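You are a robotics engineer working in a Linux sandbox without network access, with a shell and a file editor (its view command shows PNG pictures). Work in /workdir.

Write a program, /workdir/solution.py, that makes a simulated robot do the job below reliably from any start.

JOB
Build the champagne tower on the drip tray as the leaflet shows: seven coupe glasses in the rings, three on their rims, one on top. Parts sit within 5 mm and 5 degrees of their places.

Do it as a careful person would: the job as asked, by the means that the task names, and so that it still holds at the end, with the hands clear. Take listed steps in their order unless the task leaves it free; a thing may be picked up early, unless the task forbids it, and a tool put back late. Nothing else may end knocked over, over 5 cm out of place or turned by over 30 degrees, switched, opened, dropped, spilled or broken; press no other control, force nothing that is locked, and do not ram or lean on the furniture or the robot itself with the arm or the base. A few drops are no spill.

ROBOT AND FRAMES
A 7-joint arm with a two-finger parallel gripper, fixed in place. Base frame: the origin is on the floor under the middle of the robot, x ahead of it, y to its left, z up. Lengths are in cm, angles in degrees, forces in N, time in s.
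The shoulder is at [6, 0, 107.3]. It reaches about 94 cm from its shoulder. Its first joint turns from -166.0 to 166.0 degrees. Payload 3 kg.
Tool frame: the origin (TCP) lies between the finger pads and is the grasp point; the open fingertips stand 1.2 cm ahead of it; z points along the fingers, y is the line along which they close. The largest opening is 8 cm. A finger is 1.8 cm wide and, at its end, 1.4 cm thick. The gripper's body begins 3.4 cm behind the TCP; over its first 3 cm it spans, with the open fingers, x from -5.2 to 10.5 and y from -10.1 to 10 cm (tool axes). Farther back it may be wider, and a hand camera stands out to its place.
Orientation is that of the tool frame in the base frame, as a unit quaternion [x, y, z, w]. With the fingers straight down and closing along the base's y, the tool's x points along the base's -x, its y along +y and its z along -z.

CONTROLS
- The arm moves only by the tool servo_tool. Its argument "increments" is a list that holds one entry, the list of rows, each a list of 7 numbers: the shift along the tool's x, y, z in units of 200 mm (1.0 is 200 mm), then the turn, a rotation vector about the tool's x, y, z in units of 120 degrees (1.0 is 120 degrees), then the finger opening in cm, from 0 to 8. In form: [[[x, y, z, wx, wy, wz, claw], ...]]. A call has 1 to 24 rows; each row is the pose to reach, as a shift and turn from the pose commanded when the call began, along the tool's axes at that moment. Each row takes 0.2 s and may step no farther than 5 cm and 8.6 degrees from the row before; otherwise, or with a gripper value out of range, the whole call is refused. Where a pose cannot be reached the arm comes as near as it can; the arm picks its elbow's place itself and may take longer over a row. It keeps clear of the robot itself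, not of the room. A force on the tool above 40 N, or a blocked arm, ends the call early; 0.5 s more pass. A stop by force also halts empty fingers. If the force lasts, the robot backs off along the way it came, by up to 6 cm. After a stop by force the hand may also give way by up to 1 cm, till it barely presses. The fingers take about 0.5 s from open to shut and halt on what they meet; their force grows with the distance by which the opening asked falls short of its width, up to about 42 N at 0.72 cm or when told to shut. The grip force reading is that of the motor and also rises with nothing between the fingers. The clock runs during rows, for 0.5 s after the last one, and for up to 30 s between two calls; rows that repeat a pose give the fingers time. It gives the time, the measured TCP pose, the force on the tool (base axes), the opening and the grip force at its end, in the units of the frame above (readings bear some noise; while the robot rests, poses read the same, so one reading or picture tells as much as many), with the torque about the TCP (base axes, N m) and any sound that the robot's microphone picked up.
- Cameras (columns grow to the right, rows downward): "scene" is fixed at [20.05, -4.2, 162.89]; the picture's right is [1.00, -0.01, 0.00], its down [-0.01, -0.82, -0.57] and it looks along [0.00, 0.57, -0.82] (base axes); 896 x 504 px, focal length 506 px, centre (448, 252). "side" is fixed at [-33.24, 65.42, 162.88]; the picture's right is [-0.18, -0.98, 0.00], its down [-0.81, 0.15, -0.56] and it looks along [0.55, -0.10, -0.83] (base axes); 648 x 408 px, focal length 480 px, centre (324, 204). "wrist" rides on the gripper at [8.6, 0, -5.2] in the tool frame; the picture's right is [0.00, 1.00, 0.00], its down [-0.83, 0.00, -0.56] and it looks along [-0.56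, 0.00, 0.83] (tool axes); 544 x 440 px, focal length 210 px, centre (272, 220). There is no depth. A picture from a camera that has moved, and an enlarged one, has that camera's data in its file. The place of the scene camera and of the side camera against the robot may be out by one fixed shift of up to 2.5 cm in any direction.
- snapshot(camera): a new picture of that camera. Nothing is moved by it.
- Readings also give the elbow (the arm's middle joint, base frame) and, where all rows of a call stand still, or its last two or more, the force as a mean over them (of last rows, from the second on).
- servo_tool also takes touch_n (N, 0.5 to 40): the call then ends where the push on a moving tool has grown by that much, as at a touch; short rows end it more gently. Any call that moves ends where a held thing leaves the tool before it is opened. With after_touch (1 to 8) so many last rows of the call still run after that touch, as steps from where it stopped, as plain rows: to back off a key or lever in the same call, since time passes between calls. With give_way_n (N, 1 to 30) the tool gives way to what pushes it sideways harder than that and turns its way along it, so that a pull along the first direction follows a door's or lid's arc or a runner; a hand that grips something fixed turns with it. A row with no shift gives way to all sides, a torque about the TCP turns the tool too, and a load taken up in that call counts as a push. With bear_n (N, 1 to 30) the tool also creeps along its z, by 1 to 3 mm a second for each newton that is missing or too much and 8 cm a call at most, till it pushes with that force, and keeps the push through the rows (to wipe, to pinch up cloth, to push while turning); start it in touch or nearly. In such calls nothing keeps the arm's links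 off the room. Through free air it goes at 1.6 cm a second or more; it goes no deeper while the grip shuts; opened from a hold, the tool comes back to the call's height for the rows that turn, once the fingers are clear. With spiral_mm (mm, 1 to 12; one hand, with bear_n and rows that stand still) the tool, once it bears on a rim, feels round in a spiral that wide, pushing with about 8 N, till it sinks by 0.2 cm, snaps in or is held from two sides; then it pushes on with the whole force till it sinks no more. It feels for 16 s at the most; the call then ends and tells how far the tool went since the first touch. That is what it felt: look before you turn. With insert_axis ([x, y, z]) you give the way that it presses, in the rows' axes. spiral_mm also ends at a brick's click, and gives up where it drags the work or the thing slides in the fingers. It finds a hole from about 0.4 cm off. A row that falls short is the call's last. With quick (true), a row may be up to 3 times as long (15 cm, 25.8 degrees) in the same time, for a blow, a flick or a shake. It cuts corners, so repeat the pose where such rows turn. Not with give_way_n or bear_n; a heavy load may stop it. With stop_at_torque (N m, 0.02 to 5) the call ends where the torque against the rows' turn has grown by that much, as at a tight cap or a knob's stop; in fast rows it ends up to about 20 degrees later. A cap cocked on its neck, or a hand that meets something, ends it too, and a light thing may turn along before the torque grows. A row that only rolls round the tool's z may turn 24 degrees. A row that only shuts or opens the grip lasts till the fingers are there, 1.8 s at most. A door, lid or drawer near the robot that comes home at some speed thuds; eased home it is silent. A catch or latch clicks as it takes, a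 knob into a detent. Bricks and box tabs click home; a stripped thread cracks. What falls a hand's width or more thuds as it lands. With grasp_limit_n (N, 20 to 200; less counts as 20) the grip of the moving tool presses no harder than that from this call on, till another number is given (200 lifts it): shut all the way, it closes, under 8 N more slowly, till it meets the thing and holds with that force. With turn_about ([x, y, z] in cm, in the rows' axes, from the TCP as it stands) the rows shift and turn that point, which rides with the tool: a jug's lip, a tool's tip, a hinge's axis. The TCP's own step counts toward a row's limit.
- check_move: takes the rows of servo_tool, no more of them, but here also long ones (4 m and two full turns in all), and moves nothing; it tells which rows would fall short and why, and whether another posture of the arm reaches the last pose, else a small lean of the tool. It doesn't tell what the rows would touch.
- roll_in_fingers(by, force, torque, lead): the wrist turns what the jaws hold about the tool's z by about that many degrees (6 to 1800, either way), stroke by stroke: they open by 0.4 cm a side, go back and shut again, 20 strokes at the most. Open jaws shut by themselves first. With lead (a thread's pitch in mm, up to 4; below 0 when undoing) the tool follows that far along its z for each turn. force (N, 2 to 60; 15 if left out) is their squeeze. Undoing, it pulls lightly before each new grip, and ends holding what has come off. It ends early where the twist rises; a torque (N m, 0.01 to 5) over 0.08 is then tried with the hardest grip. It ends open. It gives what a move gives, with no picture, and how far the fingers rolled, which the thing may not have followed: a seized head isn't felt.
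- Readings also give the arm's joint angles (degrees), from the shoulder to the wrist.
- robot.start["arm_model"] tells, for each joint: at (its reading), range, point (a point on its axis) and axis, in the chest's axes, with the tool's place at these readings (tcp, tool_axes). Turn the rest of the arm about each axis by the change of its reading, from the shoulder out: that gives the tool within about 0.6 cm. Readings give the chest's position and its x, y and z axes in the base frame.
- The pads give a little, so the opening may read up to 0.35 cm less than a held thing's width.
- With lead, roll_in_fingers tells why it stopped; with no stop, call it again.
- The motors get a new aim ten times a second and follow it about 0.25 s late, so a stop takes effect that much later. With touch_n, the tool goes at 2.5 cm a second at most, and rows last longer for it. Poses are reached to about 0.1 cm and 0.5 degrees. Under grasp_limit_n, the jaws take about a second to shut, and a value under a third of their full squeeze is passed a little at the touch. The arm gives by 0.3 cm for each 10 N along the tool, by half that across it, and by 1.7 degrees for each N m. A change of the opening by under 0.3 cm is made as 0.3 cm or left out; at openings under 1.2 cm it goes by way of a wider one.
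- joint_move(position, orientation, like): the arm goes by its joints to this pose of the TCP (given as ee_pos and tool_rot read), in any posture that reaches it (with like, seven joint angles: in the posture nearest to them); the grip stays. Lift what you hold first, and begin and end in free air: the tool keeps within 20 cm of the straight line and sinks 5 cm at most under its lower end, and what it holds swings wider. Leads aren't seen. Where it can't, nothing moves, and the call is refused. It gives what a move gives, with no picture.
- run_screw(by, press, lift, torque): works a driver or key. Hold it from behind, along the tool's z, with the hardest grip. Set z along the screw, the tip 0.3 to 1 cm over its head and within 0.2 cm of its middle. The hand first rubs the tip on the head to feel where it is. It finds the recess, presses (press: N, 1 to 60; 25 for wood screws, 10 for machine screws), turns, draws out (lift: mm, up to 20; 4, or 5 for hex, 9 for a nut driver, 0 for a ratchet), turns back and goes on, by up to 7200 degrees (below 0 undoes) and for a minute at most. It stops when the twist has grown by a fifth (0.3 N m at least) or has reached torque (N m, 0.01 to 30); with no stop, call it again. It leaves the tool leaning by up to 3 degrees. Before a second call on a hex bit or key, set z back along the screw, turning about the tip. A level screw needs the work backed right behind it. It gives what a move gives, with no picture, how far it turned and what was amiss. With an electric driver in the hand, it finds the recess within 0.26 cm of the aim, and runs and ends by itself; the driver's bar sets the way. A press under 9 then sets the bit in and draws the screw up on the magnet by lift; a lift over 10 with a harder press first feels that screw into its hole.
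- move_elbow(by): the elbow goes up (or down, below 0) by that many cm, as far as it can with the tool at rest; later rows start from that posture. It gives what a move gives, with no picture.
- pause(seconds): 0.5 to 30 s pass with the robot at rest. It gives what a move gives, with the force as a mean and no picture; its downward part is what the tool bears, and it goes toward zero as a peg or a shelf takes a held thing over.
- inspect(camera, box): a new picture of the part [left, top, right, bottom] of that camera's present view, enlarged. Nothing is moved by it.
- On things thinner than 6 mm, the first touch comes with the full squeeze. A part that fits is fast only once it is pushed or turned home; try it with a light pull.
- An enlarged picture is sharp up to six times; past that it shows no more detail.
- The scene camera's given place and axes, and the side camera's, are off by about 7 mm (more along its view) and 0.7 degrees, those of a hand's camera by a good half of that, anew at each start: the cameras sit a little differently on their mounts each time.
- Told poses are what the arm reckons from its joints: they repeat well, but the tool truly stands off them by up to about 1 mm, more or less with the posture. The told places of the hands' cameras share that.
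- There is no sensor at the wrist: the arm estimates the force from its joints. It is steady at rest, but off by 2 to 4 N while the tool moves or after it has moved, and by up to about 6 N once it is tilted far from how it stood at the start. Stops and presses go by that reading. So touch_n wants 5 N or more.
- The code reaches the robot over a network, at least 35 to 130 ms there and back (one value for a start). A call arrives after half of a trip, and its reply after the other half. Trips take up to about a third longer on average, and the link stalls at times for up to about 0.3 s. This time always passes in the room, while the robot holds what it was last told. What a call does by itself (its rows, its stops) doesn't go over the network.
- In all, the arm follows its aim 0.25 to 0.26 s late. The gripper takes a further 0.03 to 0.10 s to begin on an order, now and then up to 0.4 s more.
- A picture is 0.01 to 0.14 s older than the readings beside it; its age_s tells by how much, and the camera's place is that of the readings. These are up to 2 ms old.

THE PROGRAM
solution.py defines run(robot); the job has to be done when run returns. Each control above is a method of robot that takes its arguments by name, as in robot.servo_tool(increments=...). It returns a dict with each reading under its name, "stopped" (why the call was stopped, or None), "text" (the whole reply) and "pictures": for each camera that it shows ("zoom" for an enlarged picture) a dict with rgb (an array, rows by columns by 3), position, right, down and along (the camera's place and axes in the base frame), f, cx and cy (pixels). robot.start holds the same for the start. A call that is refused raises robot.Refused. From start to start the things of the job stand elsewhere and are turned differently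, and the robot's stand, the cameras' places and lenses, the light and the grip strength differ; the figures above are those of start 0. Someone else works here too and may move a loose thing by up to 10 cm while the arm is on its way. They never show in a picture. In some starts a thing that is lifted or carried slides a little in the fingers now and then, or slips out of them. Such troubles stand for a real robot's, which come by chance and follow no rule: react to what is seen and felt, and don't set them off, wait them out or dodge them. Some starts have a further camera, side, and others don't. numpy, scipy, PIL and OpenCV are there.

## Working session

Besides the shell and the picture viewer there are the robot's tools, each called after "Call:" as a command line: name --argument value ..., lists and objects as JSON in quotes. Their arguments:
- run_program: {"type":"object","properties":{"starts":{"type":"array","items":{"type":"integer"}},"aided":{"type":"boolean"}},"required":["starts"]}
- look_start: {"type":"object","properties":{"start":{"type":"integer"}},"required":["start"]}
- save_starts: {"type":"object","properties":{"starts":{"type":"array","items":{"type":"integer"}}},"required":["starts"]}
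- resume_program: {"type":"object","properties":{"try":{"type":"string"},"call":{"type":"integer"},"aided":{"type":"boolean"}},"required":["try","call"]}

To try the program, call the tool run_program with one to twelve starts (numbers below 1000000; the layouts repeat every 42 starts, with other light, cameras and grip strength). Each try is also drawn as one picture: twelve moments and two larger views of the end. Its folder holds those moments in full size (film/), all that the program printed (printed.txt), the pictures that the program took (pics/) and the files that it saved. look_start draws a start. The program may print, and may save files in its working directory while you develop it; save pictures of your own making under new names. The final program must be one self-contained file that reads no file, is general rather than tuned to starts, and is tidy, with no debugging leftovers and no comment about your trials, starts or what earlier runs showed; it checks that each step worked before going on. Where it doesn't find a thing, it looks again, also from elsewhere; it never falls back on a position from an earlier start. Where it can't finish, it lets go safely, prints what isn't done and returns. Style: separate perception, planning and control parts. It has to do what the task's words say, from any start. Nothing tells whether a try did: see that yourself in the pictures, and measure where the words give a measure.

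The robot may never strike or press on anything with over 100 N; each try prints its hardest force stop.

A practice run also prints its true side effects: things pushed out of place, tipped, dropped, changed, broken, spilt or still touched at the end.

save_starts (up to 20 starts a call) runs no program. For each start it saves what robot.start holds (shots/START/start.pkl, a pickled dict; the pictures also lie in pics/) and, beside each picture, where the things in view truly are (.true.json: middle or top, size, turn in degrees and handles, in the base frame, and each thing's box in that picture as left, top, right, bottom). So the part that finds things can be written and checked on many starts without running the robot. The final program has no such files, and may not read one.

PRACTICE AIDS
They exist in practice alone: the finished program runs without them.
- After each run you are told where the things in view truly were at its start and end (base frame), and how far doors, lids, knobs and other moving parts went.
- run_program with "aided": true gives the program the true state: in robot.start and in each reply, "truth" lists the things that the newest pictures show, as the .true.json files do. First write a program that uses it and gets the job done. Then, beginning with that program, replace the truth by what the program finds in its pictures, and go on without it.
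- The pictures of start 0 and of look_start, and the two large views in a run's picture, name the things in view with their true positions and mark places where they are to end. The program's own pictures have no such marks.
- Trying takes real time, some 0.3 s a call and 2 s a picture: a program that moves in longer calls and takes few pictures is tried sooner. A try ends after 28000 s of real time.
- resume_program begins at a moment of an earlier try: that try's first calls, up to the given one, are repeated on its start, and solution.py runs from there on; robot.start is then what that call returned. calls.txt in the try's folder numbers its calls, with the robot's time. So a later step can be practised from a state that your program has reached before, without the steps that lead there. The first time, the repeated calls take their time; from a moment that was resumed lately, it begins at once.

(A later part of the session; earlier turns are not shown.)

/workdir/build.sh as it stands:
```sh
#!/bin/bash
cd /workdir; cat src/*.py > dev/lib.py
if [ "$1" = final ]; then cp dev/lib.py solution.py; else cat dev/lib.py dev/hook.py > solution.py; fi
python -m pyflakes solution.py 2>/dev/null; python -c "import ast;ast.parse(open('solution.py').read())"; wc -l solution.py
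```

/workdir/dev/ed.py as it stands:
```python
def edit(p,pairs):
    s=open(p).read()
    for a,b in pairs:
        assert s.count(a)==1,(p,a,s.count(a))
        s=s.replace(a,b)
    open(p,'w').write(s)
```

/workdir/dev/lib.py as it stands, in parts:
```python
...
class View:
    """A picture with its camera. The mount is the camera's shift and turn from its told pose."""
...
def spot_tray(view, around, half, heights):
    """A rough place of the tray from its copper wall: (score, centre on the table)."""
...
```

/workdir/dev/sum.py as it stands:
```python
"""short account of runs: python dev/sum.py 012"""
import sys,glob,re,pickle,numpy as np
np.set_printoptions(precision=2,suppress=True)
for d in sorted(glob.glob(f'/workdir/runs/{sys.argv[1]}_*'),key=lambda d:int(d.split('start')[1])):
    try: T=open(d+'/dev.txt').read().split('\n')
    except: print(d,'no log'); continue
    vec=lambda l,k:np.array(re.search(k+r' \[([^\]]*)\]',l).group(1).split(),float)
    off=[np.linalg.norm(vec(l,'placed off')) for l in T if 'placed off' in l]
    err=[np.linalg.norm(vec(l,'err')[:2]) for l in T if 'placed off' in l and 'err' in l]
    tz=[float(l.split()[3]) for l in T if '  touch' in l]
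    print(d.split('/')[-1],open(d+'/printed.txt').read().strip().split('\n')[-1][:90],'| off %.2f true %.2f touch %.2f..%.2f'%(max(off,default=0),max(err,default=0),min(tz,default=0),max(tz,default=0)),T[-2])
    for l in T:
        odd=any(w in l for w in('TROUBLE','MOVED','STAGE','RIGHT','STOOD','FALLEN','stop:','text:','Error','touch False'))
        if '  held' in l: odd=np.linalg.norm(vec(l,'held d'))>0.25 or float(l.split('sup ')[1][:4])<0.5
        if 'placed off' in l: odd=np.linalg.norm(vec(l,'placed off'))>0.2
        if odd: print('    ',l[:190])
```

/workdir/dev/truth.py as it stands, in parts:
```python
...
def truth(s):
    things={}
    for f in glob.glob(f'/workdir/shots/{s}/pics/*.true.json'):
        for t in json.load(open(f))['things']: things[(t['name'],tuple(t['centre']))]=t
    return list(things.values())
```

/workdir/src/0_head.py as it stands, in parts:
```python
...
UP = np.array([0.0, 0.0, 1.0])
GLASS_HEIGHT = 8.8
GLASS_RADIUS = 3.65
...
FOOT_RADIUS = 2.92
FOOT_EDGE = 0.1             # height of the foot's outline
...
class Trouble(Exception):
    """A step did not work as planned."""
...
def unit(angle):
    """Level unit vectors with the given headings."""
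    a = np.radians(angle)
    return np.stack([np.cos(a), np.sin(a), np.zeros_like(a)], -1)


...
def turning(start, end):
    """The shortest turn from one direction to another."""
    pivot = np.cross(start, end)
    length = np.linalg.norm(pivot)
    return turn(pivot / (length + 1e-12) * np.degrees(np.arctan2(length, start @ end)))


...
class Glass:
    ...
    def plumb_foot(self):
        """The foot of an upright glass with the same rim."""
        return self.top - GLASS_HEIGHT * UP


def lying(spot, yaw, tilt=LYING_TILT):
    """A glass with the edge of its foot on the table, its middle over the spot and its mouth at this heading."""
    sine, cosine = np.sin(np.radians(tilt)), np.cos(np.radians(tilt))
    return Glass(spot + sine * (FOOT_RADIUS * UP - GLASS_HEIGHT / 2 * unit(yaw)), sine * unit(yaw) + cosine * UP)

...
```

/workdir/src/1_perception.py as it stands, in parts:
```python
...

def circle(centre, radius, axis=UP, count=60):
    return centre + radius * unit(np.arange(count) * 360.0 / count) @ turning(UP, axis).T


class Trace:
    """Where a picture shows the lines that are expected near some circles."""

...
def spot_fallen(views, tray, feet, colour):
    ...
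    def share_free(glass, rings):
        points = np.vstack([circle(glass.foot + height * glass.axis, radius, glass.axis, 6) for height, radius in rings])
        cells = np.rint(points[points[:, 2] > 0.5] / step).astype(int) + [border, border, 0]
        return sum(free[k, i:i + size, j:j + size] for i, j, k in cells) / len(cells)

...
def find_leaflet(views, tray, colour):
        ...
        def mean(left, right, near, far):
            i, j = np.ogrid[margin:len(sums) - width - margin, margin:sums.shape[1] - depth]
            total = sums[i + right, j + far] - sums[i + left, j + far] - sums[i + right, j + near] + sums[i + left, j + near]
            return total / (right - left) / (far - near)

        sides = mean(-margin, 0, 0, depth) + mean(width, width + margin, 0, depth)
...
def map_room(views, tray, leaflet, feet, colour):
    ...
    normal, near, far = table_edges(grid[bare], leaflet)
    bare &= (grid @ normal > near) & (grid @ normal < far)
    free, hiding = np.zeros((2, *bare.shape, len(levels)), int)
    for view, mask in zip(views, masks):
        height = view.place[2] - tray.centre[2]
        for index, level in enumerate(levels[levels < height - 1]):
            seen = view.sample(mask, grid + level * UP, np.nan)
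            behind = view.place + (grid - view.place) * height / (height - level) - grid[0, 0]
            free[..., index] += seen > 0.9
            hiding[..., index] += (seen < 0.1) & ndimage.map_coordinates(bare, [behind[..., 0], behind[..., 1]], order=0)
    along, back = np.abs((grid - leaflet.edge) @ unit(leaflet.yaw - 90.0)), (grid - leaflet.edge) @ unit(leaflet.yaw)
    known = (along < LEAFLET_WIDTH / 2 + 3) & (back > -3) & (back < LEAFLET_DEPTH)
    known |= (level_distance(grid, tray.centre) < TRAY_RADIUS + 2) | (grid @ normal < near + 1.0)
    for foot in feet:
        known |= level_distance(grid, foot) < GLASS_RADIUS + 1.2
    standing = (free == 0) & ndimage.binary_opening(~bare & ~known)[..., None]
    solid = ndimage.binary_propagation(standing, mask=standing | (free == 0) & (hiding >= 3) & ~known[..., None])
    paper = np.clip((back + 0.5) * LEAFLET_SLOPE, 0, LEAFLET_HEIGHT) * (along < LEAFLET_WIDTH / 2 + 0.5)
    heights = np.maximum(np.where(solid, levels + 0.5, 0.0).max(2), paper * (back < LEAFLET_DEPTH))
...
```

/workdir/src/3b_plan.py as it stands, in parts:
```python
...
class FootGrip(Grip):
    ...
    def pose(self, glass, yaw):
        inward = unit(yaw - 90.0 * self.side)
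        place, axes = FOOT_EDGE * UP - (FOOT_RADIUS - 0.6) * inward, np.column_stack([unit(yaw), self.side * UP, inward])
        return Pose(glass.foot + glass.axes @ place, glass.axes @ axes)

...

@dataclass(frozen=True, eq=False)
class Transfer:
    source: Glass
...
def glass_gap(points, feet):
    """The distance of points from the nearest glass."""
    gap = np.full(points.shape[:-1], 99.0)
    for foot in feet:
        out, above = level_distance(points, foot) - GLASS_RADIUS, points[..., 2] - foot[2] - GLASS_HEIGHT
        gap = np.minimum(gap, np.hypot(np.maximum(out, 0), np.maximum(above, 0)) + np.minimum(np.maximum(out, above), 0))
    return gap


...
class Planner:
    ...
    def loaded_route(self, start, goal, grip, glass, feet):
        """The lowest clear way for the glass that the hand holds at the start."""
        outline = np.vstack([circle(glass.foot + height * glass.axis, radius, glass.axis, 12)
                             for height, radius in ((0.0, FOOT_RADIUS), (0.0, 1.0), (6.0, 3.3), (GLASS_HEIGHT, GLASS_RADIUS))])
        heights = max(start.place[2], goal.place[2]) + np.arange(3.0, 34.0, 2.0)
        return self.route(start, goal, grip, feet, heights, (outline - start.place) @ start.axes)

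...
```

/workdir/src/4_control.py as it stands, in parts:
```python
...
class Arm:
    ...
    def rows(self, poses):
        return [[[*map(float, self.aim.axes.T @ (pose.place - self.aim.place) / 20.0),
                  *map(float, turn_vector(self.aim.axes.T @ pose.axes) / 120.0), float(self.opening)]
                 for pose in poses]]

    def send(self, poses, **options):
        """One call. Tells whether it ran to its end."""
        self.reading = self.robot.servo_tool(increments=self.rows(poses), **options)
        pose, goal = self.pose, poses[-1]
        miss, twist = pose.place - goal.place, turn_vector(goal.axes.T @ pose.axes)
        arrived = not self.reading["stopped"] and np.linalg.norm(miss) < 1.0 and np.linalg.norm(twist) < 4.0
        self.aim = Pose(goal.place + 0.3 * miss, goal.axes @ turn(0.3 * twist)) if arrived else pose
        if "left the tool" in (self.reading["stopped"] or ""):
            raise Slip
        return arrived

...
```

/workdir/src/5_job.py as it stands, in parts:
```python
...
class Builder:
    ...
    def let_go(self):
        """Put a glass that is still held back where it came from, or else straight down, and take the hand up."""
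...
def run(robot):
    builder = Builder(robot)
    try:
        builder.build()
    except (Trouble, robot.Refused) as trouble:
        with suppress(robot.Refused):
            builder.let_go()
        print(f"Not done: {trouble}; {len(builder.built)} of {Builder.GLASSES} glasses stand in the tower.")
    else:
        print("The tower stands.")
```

View /workdir/runs/024_start61/film.png

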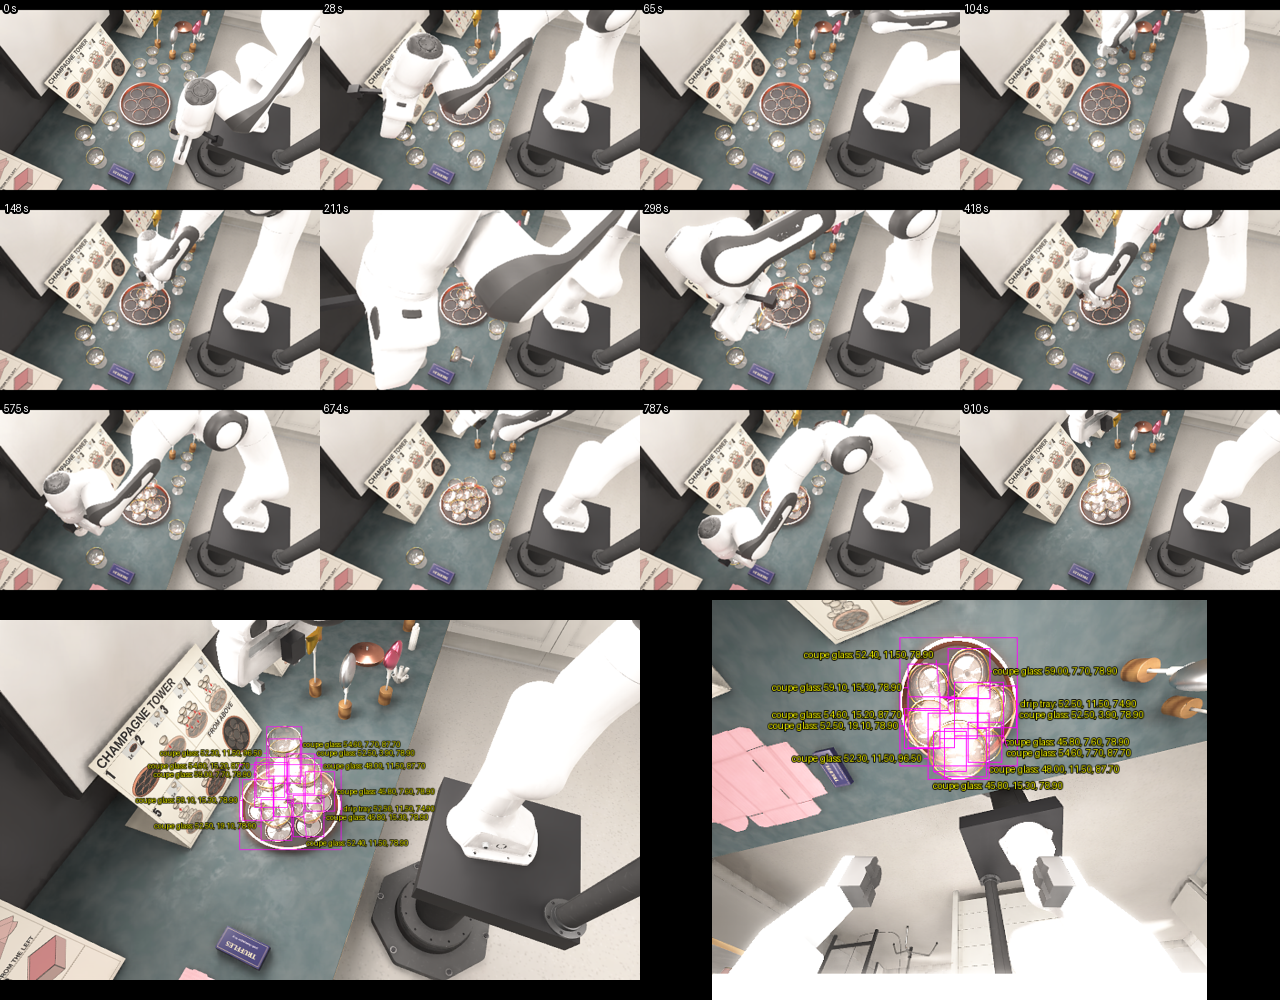

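```bash
cd /workdir && rm -rf dev/src_024 && cp -r src dev/src_024 && ./build.sh final && awk 'length>120 {print FILENAME": "FNR": "length}' src/*.py; python - <<'E'
import ast,re,collections
s=open('/workdir/solution.py').read()
t=ast.parse(s)
names=set()
for n in ast.walk(t):
    if isinstance(n,(ast.FunctionDef,ast.ClassDef)): names.add(n.name)
    if isinstance(n,ast.Assign):
        for x in n.targets:
            for y in ast.walk(x):
                if isinstance(y,ast.Name): names.add(y.id)
                if isinstance(y,ast.Attribute): names.add(y.attr)
    if isinstance(n,(ast.Import,ast.ImportFrom)):
        for a in n.names: names.add(a.asname or a.name)
for n in sorted(names):
    if len(re.findall(r'\b'+n+r'\b',s))<2: print('unused',n)
E
ls shots | wc -l; for d in shots/*; do ls $d/pics 2>/dev/null| grep -c 'side.png'; done | sort | uniq -c; python -m pyflakes --version; python --version
```

```text
1601 solution.py
src/1_perception.py: 342: 121
src/1_perception.py: 406: 125
src/1_perception.py: 451: 121
src/3b_plan.py: 58: 121
src/3b_plan.py: 116: 121
src/3b_plan.py: 239: 127
40
     40 1
Python 3.13.15
python3.13: No module named pyflakes
```

```bash
cd /workdir && python - <<'E'
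import sys; sys.path.insert(0,'dev')
from ed import edit
edit('src/1_perception.py',[
("""        points = np.vstack([circle(glass.foot + height * glass.axis, radius, glass.axis, 6) for height, radius in rings])
""","""        points = glass.hoops(rings, 6)
"""),
("""            total = sums[i + right, j + far] - sums[i + left, j + far] - sums[i + right, j + near] + sums[i + left, j + near]
            return total / (right - left) / (far - near)
""","""            to_far, to_near = (sums[i + right, j + end] - sums[i + left, j + end] for end in (far, near))
            return (to_far - to_near) / (right - left) / (far - near)
"""),
("""            free[..., index] += seen > 0.9
            hiding[..., index] += (seen < 0.1) & ndimage.map_coordinates(bare, [behind[..., 0], behind[..., 1]], order=0)
""","""            bare_behind = ndimage.map_coordinates(bare, [behind[..., 0], behind[..., 1]], order=0)
            free[..., index] += seen > 0.9
            hiding[..., index] += (seen < 0.1) & bare_behind
"""),
("""def circle(centre, radius, axis=UP, count=60):
    return centre + radius * unit(np.arange(count) * 360.0 / count) @ turning(UP, axis).T


""",""),
])
edit('src/0_head.py',[
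("""@dataclass(frozen=True, eq=False)
class Tray:""","""def circle(centre, radius, axis=UP, count=60):
    return centre + radius * unit(np.arange(count) * 360.0 / count) @ turning(UP, axis).T


@dataclass(frozen=True, eq=False)
class Tray:"""),
("""        return self.top - GLASS_HEIGHT * UP

""","""        return self.top - GLASS_HEIGHT * UP

    def hoops(self, sizes, count):
        \"\"\"So many points on each of some circles round its axis, given as (height, radius).\"\"\"
        return np.vstack([circle(self.foot + height * self.axis, radius, self.axis, count) for height, radius in sizes])

"""),
])
edit('src/3b_plan.py',[
("""        place, axes = FOOT_EDGE * UP - (FOOT_RADIUS - 0.6) * inward, np.column_stack([unit(yaw), self.side * UP, inward])
""","""        place = FOOT_EDGE * UP - (FOOT_RADIUS - 0.6) * inward
        axes = np.column_stack([unit(yaw), self.side * UP, inward])
"""),
("""        gap = np.minimum(gap, np.hypot(np.maximum(out, 0), np.maximum(above, 0)) + np.minimum(np.maximum(out, above), 0))
""","""        depth = np.minimum(np.maximum(out, above), 0)
        gap = np.minimum(gap, np.hypot(np.maximum(out, 0), np.maximum(above, 0)) + depth)
"""),
("""        outline = np.vstack([circle(glass.foot + height * glass.axis, radius, glass.axis, 12)
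                             for height, radius in ((0.0, FOOT_RADIUS), (0.0, 1.0), (6.0, 3.3), (GLASS_HEIGHT, GLASS_RADIUS))])
""","""        outline = glass.hoops([(0.0, FOOT_RADIUS), (0.0, 1.0), (6.0, 3.3), (GLASS_HEIGHT, GLASS_RADIUS)], 12)
"""),
])
edit('src/4_control.py',[
("""        self.reading = self.robot.servo_tool(increments=self.rows(poses), **options)
""","""        try:
            self.reading = self.robot.servo_tool(increments=self.rows(poses), **options)
        except self.robot.Refused as refusal:
            raise Trouble(f"a move was refused ({refusal})") from refusal
"""),
])
edit('src/5_job.py',[
("""        with suppress(robot.Refused):
            builder.let_go()""","""        with suppress(Trouble, robot.Refused):
            builder.let_go()"""),
])
E
./build.sh final; awk 'length>120 {print FILENAME": "FNR": "length}' src/*.py; grep -n -B4 -A1 '^class Kinematics\|^# Planning: grips' solution.py; cat dev/t_tray.py | head -40; cat dev/load.py
```

```text
1610 solution.py
711-        return self.between(start, goal, np.arange(1, count + 1) / count)
712-
713-
714-
715:class Kinematics:
716-    """The arm's joints for many poses at once."""
--
762-        return joints, inside & (np.linalg.norm(miss, axis=1) < 0.2)
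763-
764-
765-# ---------------------------------------------------------------------------------------------
766:# Planning: grips, clearances and transfers
767-# ---------------------------------------------------------------------------------------------
import sys,pickle,time; sys.path.insert(0,'dev')
from lib import *; from truth import truth
np.set_printoptions(precision=1,suppress=True,linewidth=200)
for s in range(40):
    d=pickle.load(open(f'shots/{s}/start.pkl','rb')); tr=[t for t in truth(s) if t['name']=='drip tray'][0]; c=np.array([*tr['centre'][:2],74])
    o=[];t=time.time()
    for cam,p in d['pictures'].items():
        sc,x=spot_tray(View(p),[6,0],90,np.arange(61,92,3.))
        o.append('%s %.2f %s'%(cam,sc,None if x is None else x-c))
    print(s,' | '.join(o),'%.1fs'%(time.time()-t))
import json,glob,cv2,pickle,numpy as np
def pic(f):
    d=json.load(open(f[:-4]+'.json')); d=dict(d); d['rgb']=cv2.imread(f)[...,::-1].copy(); return d
def pics(run,cam='wrist'): return sorted(glob.glob(f'/workdir/runs/{run}/pics/*_{cam}.png'),key=lambda f:int(f.split('/')[-1].split('_')[0]))
def log(run): return pickle.load(open(f'/workdir/runs/{run}/log.pkl','rb'))

def looks(run):
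    """(call number, picture file, reply) of the wrist snapshots"""
    L=log(run); E=[(n,r) for n,name,k,r in L['log'] if name=='snapshot' and k['camera']=='wrist']; F=pics(run)[1:]
    assert len(E)==len(F),(len(E),len(F))
    return [(n,f,r) for (n,r),f in zip(E,F)]
def survey_views(run):
    from lib import View
    S=log(run)['survey']; return [View(pic(f),S['mount']) for n,f,r in looks(run) if n<=S['n']]
```

```bash
cd /workdir && sed -i '1{/^$/d}' src/3a_kin.py && ./build.sh final && grep -n -B4 '^class Kinematics' solution.py | head; python - <<'E'
import sys,pickle,time; sys.path.insert(0,'dev')
from lib import *; from truth import truth
np.set_printoptions(precision=1,suppress=True,linewidth=200)
bad=0
for s in range(40):
    d=pickle.load(open(f'shots/{s}/start.pkl','rb')); tr=[t for t in truth(s) if t['name']=='drip tray'][0]; c=np.array([*tr['centre'][:2],74])
    o=[]
    for cam in('scene','side'):
        sc,x=spot_tray(View(d['pictures'][cam]),np.array([6,0,107.3]),90,107.3+np.arange(-46,-15,3.))
        o.append((cam,round(sc,2),None if x is None else round(float(np.linalg.norm(x-c)),1)))
    if o[0][1]<0.5 or o[0][2]>8: print(s,o)
E
```

```text
1609 solution.py
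710-        count = max(1, int(np.ceil(self.steps(start, goal, shift, angle))))
711-        return self.between(start, goal, np.arange(1, count + 1) / count)
712-
713-
714:class Kinematics:
0 [('scene', 0.49, 2.6), ('side', 0.49, 0.8)]
36 [('scene', 0.57, 8.4), ('side', 0.6, 5.6)]
```

```bash
cd /workdir && ./build.sh && cat >> solution.py <<'E'

# ======== experiment: no fixed cameras ========
_run3=run
def run(robot):
    for c in ('scene','side'): robot.start['pictures'].pop(c,None)
    print(list(robot.start['pictures']))
    _run3(robot)
E
```

```text
1687 solution.py
```

Call:
run_program --starts '[62,63]' --aided true

```text
start 62: the program ran to its end; ended at 819 s after 561 calls; force stops 0; side effects: none; picture: runs/025_start62/film.png
truly, at the start (base frame, cm): drip tray middle [57.5, 16.5, 74.9], turned -90.0 degrees; coupe glass middle [57.6, 36.6, 78.4], turned -94.0 degrees; coupe glass middle [58.2, -3.4, 78.4], turned -90.0 degrees; coupe glass middle [38.0, 41.9, 78.4], turned -133.0 degrees; coupe glass middle [37.0, 6.0, 78.4], turned -130.0 degrees; coupe glass middle [67.0, 33.9, 78.4], turned -90.0 degrees; coupe glass middle [67.3, -4.2, 78.4], turned -93.0 degrees; coupe glass middle [48.6, 44.4, 78.4], turned -94.0 degrees; coupe glass middle [43.7, -11.0, 78.4], turned -31.0 degrees; coupe glass middle [76.7, 39.2, 78.4], turned -88.0 degrees; coupe glass middle [67.5, -15.0, 78.4], turned 80.0 degrees; coupe glass middle [38.2, 22.8, 78.4], turned 164.0 degrees; round balloon middle [55.0, -20.9, 85.2], turned -88.0 degrees; heart balloon middle [45.0, -31.4, 84.5], turned -102.0 degrees; star balloon middle [67.2, -27.0, 88.6], turned -95.0 degrees; tower leaflet middle [85.1, 5.3, 87.3], turned -89.0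 degrees
truly, at the end (base frame, cm): drip tray middle [57.5, 16.5, 74.9], turned -90.0 degrees; coupe glass middle [57.5, 24.0, 78.9], turned -104.0 degrees; coupe glass middle [50.8, 12.6, 78.9], turned -70.0 degrees; coupe glass middle [53.0, 16.5, 87.7], turned -175.0 degrees; coupe glass middle [57.4, 16.5, 78.9], turned -125.0 degrees; coupe glass middle [50.9, 20.3, 78.9], turned -95.0 degrees; coupe glass middle [64.0, 20.2, 78.9], turned -69.0 degrees; coupe glass middle [59.7, 20.3, 87.7], turned -143.0 degrees; coupe glass middle [57.4, 16.4, 96.5], turned 4.0 degrees; coupe glass middle [57.5, 8.9, 78.9], turned -114.0 degrees; coupe glass middle [64.1, 12.7, 78.9], turned 45.0 degrees; coupe glass middle [59.6, 12.6, 87.7], turned 127.0 degrees
truly, parts that move: pink favor box inner wall turns from 90 (shut) to 0 (open) degrees: -0 at the start, -0 to -0 on the way, -0 at the end; pink favor box wall top turns from 90 (shut) to 0 (open) degrees: -0 at the start, -0 to -0 on the way, -0 at the end; pink favor box right front ear turns from 90 (shut) to 0 (open) degrees: -0 at the start, -0 to -0 on the way, -0 at the end; pink favor box front wall turns from 90 (shut) to 0 (open) degrees: -0 at the start, -0 to -0 on the way, -0 at the end; pink favor box left front ear turns from 90 (shut) to 0 (open) degrees: -0 at the start, -0 to -0 on the way, -0 at the end
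['wrist']
Looking round again: the glass has slipped out of the fingers.
Looking round again: the glass has slipped out of the fingers.
The tower stands.

start 63: the program ran to its end; ended at 493 s after 316 calls; force stops 0; side effects: none; picture: runs/025_start63/film.png
truly, at the start (base frame, cm): drip tray middle [32.5, 41.7, 74.9], turned -45.0 degrees; coupe glass middle [16.7, 57.5, 78.4], turned -43.0 degrees; coupe glass middle [29.1, 18.2, 78.4], turned -110.0 degrees; coupe glass middle [12.6, 46.7, 78.4], turned -42.0 degrees; coupe glass middle [38.7, 10.3, 78.4], turned 144.0 degrees; coupe glass middle [26.3, 63.3, 78.4], turned -47.0 degrees; coupe glass middle [50.3, 34.4, 78.4], turned -43.0 degrees; coupe glass middle [5.1, 53.3, 78.4], turned -29.0 degrees; coupe glass middle [48.1, 20.4, 78.4], turned -58.0 degrees; coupe glass middle [15.2, 73.2, 78.4], turned -104.0 degrees; coupe glass middle [64.8, 34.0, 78.4], turned -116.0 degrees; coupe glass middle [7.8, 38.5, 78.4], turned -139.0 degrees; truffle pack middle [3.5, 64.3, 74.9], turned 41.0 degrees; pink favor box left front ear middle [-15.5, 69.2, 74.1], turned to -0.0 degrees (shut 90.0, open 0.0); pink favor box inner wall middle [-2.7, 72.7, 74.1], turned to -0.0 degrees (shut 90.0, open 0.0); pink favor box wall top middle [-4.9, 74.9, 74.1], turned to -0.0 degrees (shut 90.0, open 0.0)
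truly, at the end (base frame, cm): drip tray middle [32.5, 41.7, 74.9], turned -45.0 degrees; coupe glass middle [37.8, 36.3, 78.9], turned -73.0 degrees; coupe glass middle [32.4, 41.7, 78.9], turned -90.0 degrees; coupe glass middle [31.3, 45.9, 87.7], turned -62.0 degrees; coupe glass middle [32.4, 41.6, 96.5], turned -176.0 degrees; coupe glass middle [39.8, 43.7, 78.9], turned -67.0 degrees; coupe glass middle [36.7, 40.5, 87.7], turned -28.0 degrees; coupe glass middle [34.4, 49.1, 78.9], turned -59.0 degrees; coupe glass middle [30.4, 34.3, 78.9], turned -43.0 degrees; coupe glass middle [27.1, 47.1, 78.9], turned -120.0 degrees; coupe glass middle [29.2, 38.6, 87.7], turned -121.0 degrees; coupe glass middle [25.0, 39.7, 78.9], turned -165.0 degrees; tower leaflet middle [50.8, 62.4, 87.3], turned -48.0 degrees
truly, parts that move: pink favor box left front ear turns from 90 (shut) to 0 (open) degrees: -0 at the start, -0 to -0 on the way, -0 at the end; pink favor box inner wall turns from 90 (shut) to 0 (open) degrees: -0 at the start, -0 to -0 on the way, -0 at the end; pink favor box wall top turns from 90 (shut) to 0 (open) degrees: -0 at the start, -0 to -0 on the way, -0 at the end; pink favor box right front ear turns from 90 (shut) to 0 (open) degrees: -0 at the start, -0 to -0 on the way, -0 at the end; pink favor box front wall turns from 90 (shut) to 0 (open) degrees: -0 at the start, -0 to -0 on the way, -0 at the end
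['wrist']
The tower stands.
```

```bash
cd /workdir && ls runs/025_start62 runs/025_start62/film | head -40; python dev/sum.py 025 | sed 's/ sup \[.*//; s/rough .* -> / /' | cut -c1-190; cat dev/t_cover.py; ./build.sh
```

```text
runs/025_start62:
calls.txt
dev.txt
film
film.png
log.pkl
pics
printed.txt
solution.py

runs/025_start62/film:
00_0s.png
01_38s.png
02_62s.png
03_101s.png
04_143s.png
05_186s.png
06_262s.png
07_326s.png
08_456s.png
09_630s.png
10_702s.png
11_819s.png
025_start62 The tower stands. | off 0.14 true 0.11 touch -0.09..0.05 [561] real 573 s
     [140] stop: stopped in row 6: the held thing left the tool; the commanded pose is now the measured one [38.28, 22.75, 91.14] [-0.7, 0.9, -2.2] 6.0
     [140] TROUBLE in place the glass has slipped out of the fingers
     [213]   see MOVED
     [328] stop: stopped in row 9: the held thing left the tool; the commanded pose is now the measured one [48.64, 44.36, 99.38] [-0.8, 2.2, -1.6] 6.0
     [328] text: heard: thud
     [328] TROUBLE in place the glass has slipped out of the fingers
     [408] FALLEN  tilt 70.2 err [-0.1  -0.01 -0.1 ] tilt 70
     [408] PLAN 8 RIGHT lay roll 2 FootGrip(side=1, lean=0, flex=-90.0) [45.94 44.08 76.61] r59 -> [60.67 33.47 76.92] psi [241. 194.] ease [0.53 0.64]
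     [440] FALLEN  tilt 83.8 err [-0.1  -0.06 -0.02] tilt 85
     [440]   STOOD [ 0.34  0.09 -0.12] tilt 84 err [-0.1  -0.06 -0.02] tilt 85
     [440] PLAN 8 RIGHT up roll 0 Grip(side=0, lean=-35, flex=28.0) [61.02 33.57 76.81] r64 -> [48.64 44.42 74.02] psi [277. 274.] ease [0.35 1.  ]
     [480]   STOOD [-0.11 -0.02  0.  ] tilt 0 err [-0.07 -0.1   0.02] tilt 0
025_start63 The tower stands. | off 0.14 true 0.14 touch -0.08..0.04 [316] real 379 s
import sys,os,glob; sys.path.insert(0,'/workdir/dev')
from load import *
import lib; from lib import *
def data(run):
    L=log(run); S=L['survey']; B={}
    for n,name,k,r in L['log']:
        if n>S['n']: break
        for t in r.get('truth') or []:
            if t['name'].endswith('balloon'): B[tuple(np.round(t['centre'],0))]=t
    return S,list(B.values())
def cover(R,tray,B):
    G=ndimage.distance_transform_edt(~R); o=plane(tray.centre,ROOM_HALF,1.)[0,0]; out=[]
    for t in sorted(B,key=lambda t:t['name']):
        c=np.array(t['centre']); w,_,h=t['size']
        if level_distance(c,tray.centre)>56: continue
        yaw=[v for k,v in t.items() if k in('yaw','turn','turned','turned_deg')][0]; head=c+(h/2-w/2)*UP
        pts=head+np.array([a*unit(yaw)+b*UP for a,b in((0,0),(0,.45),(.42,0.05),(-.42,0.05))])*w
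        out.append('%s %.1f'%(t['name'][0],ndimage.map_coordinates(G,(pts-o).T,order=1).max()))
    return ' '.join(out)
def evaluate(run,fn=None):
    S,B=data(run); tray=Tray(*S['tray']); leaf=Leaflet(*S['leaflet']); V=survey_views(run); out=[]
    for W in (V,V[6:]):
        col=table_colour(W,tray); R=(fn or map_room)(W,tray,leaf,S['loose'],col)
        g=plane(tray.centre,ROOM_HALF,1.); near=(level_distance(g,tray.centre)<45)&((g-leaf.edge)@unit(leaf.yaw)<-1)
        lf=find_leaflet(W,tray,col); out.append(cover(R,tray,B)+' area %d'%(R[...,6]&near).sum()+(' leaf %.1f %.0f'%(level_distance(lf.edge,leaf.edge),wrap(lf.yaw-leaf.yaw)) if lf else ' NOLEAF'))
    lf=find_leaflet(V[:6],tray,table_colour(V[:6],tray)); out.append('%.0f'%wrap(lf.yaw-leaf.yaw) if lf else 'none')
    return '%s %.2f '%(run[9:],col)+' || '.join(out)
RUNS=[d.split('/')[-1] for d in sorted(glob.glob('/workdir/runs/01[47]_*')+glob.glob('/workdir/runs/023_*'))]
if __name__=='__main__':
    from multiprocessing import Pool
    cv2.setNumThreads(1)
    for l in Pool(2).map(evaluate,sys.argv[1:] or RUNS): print(l)
1687 solution.py
```

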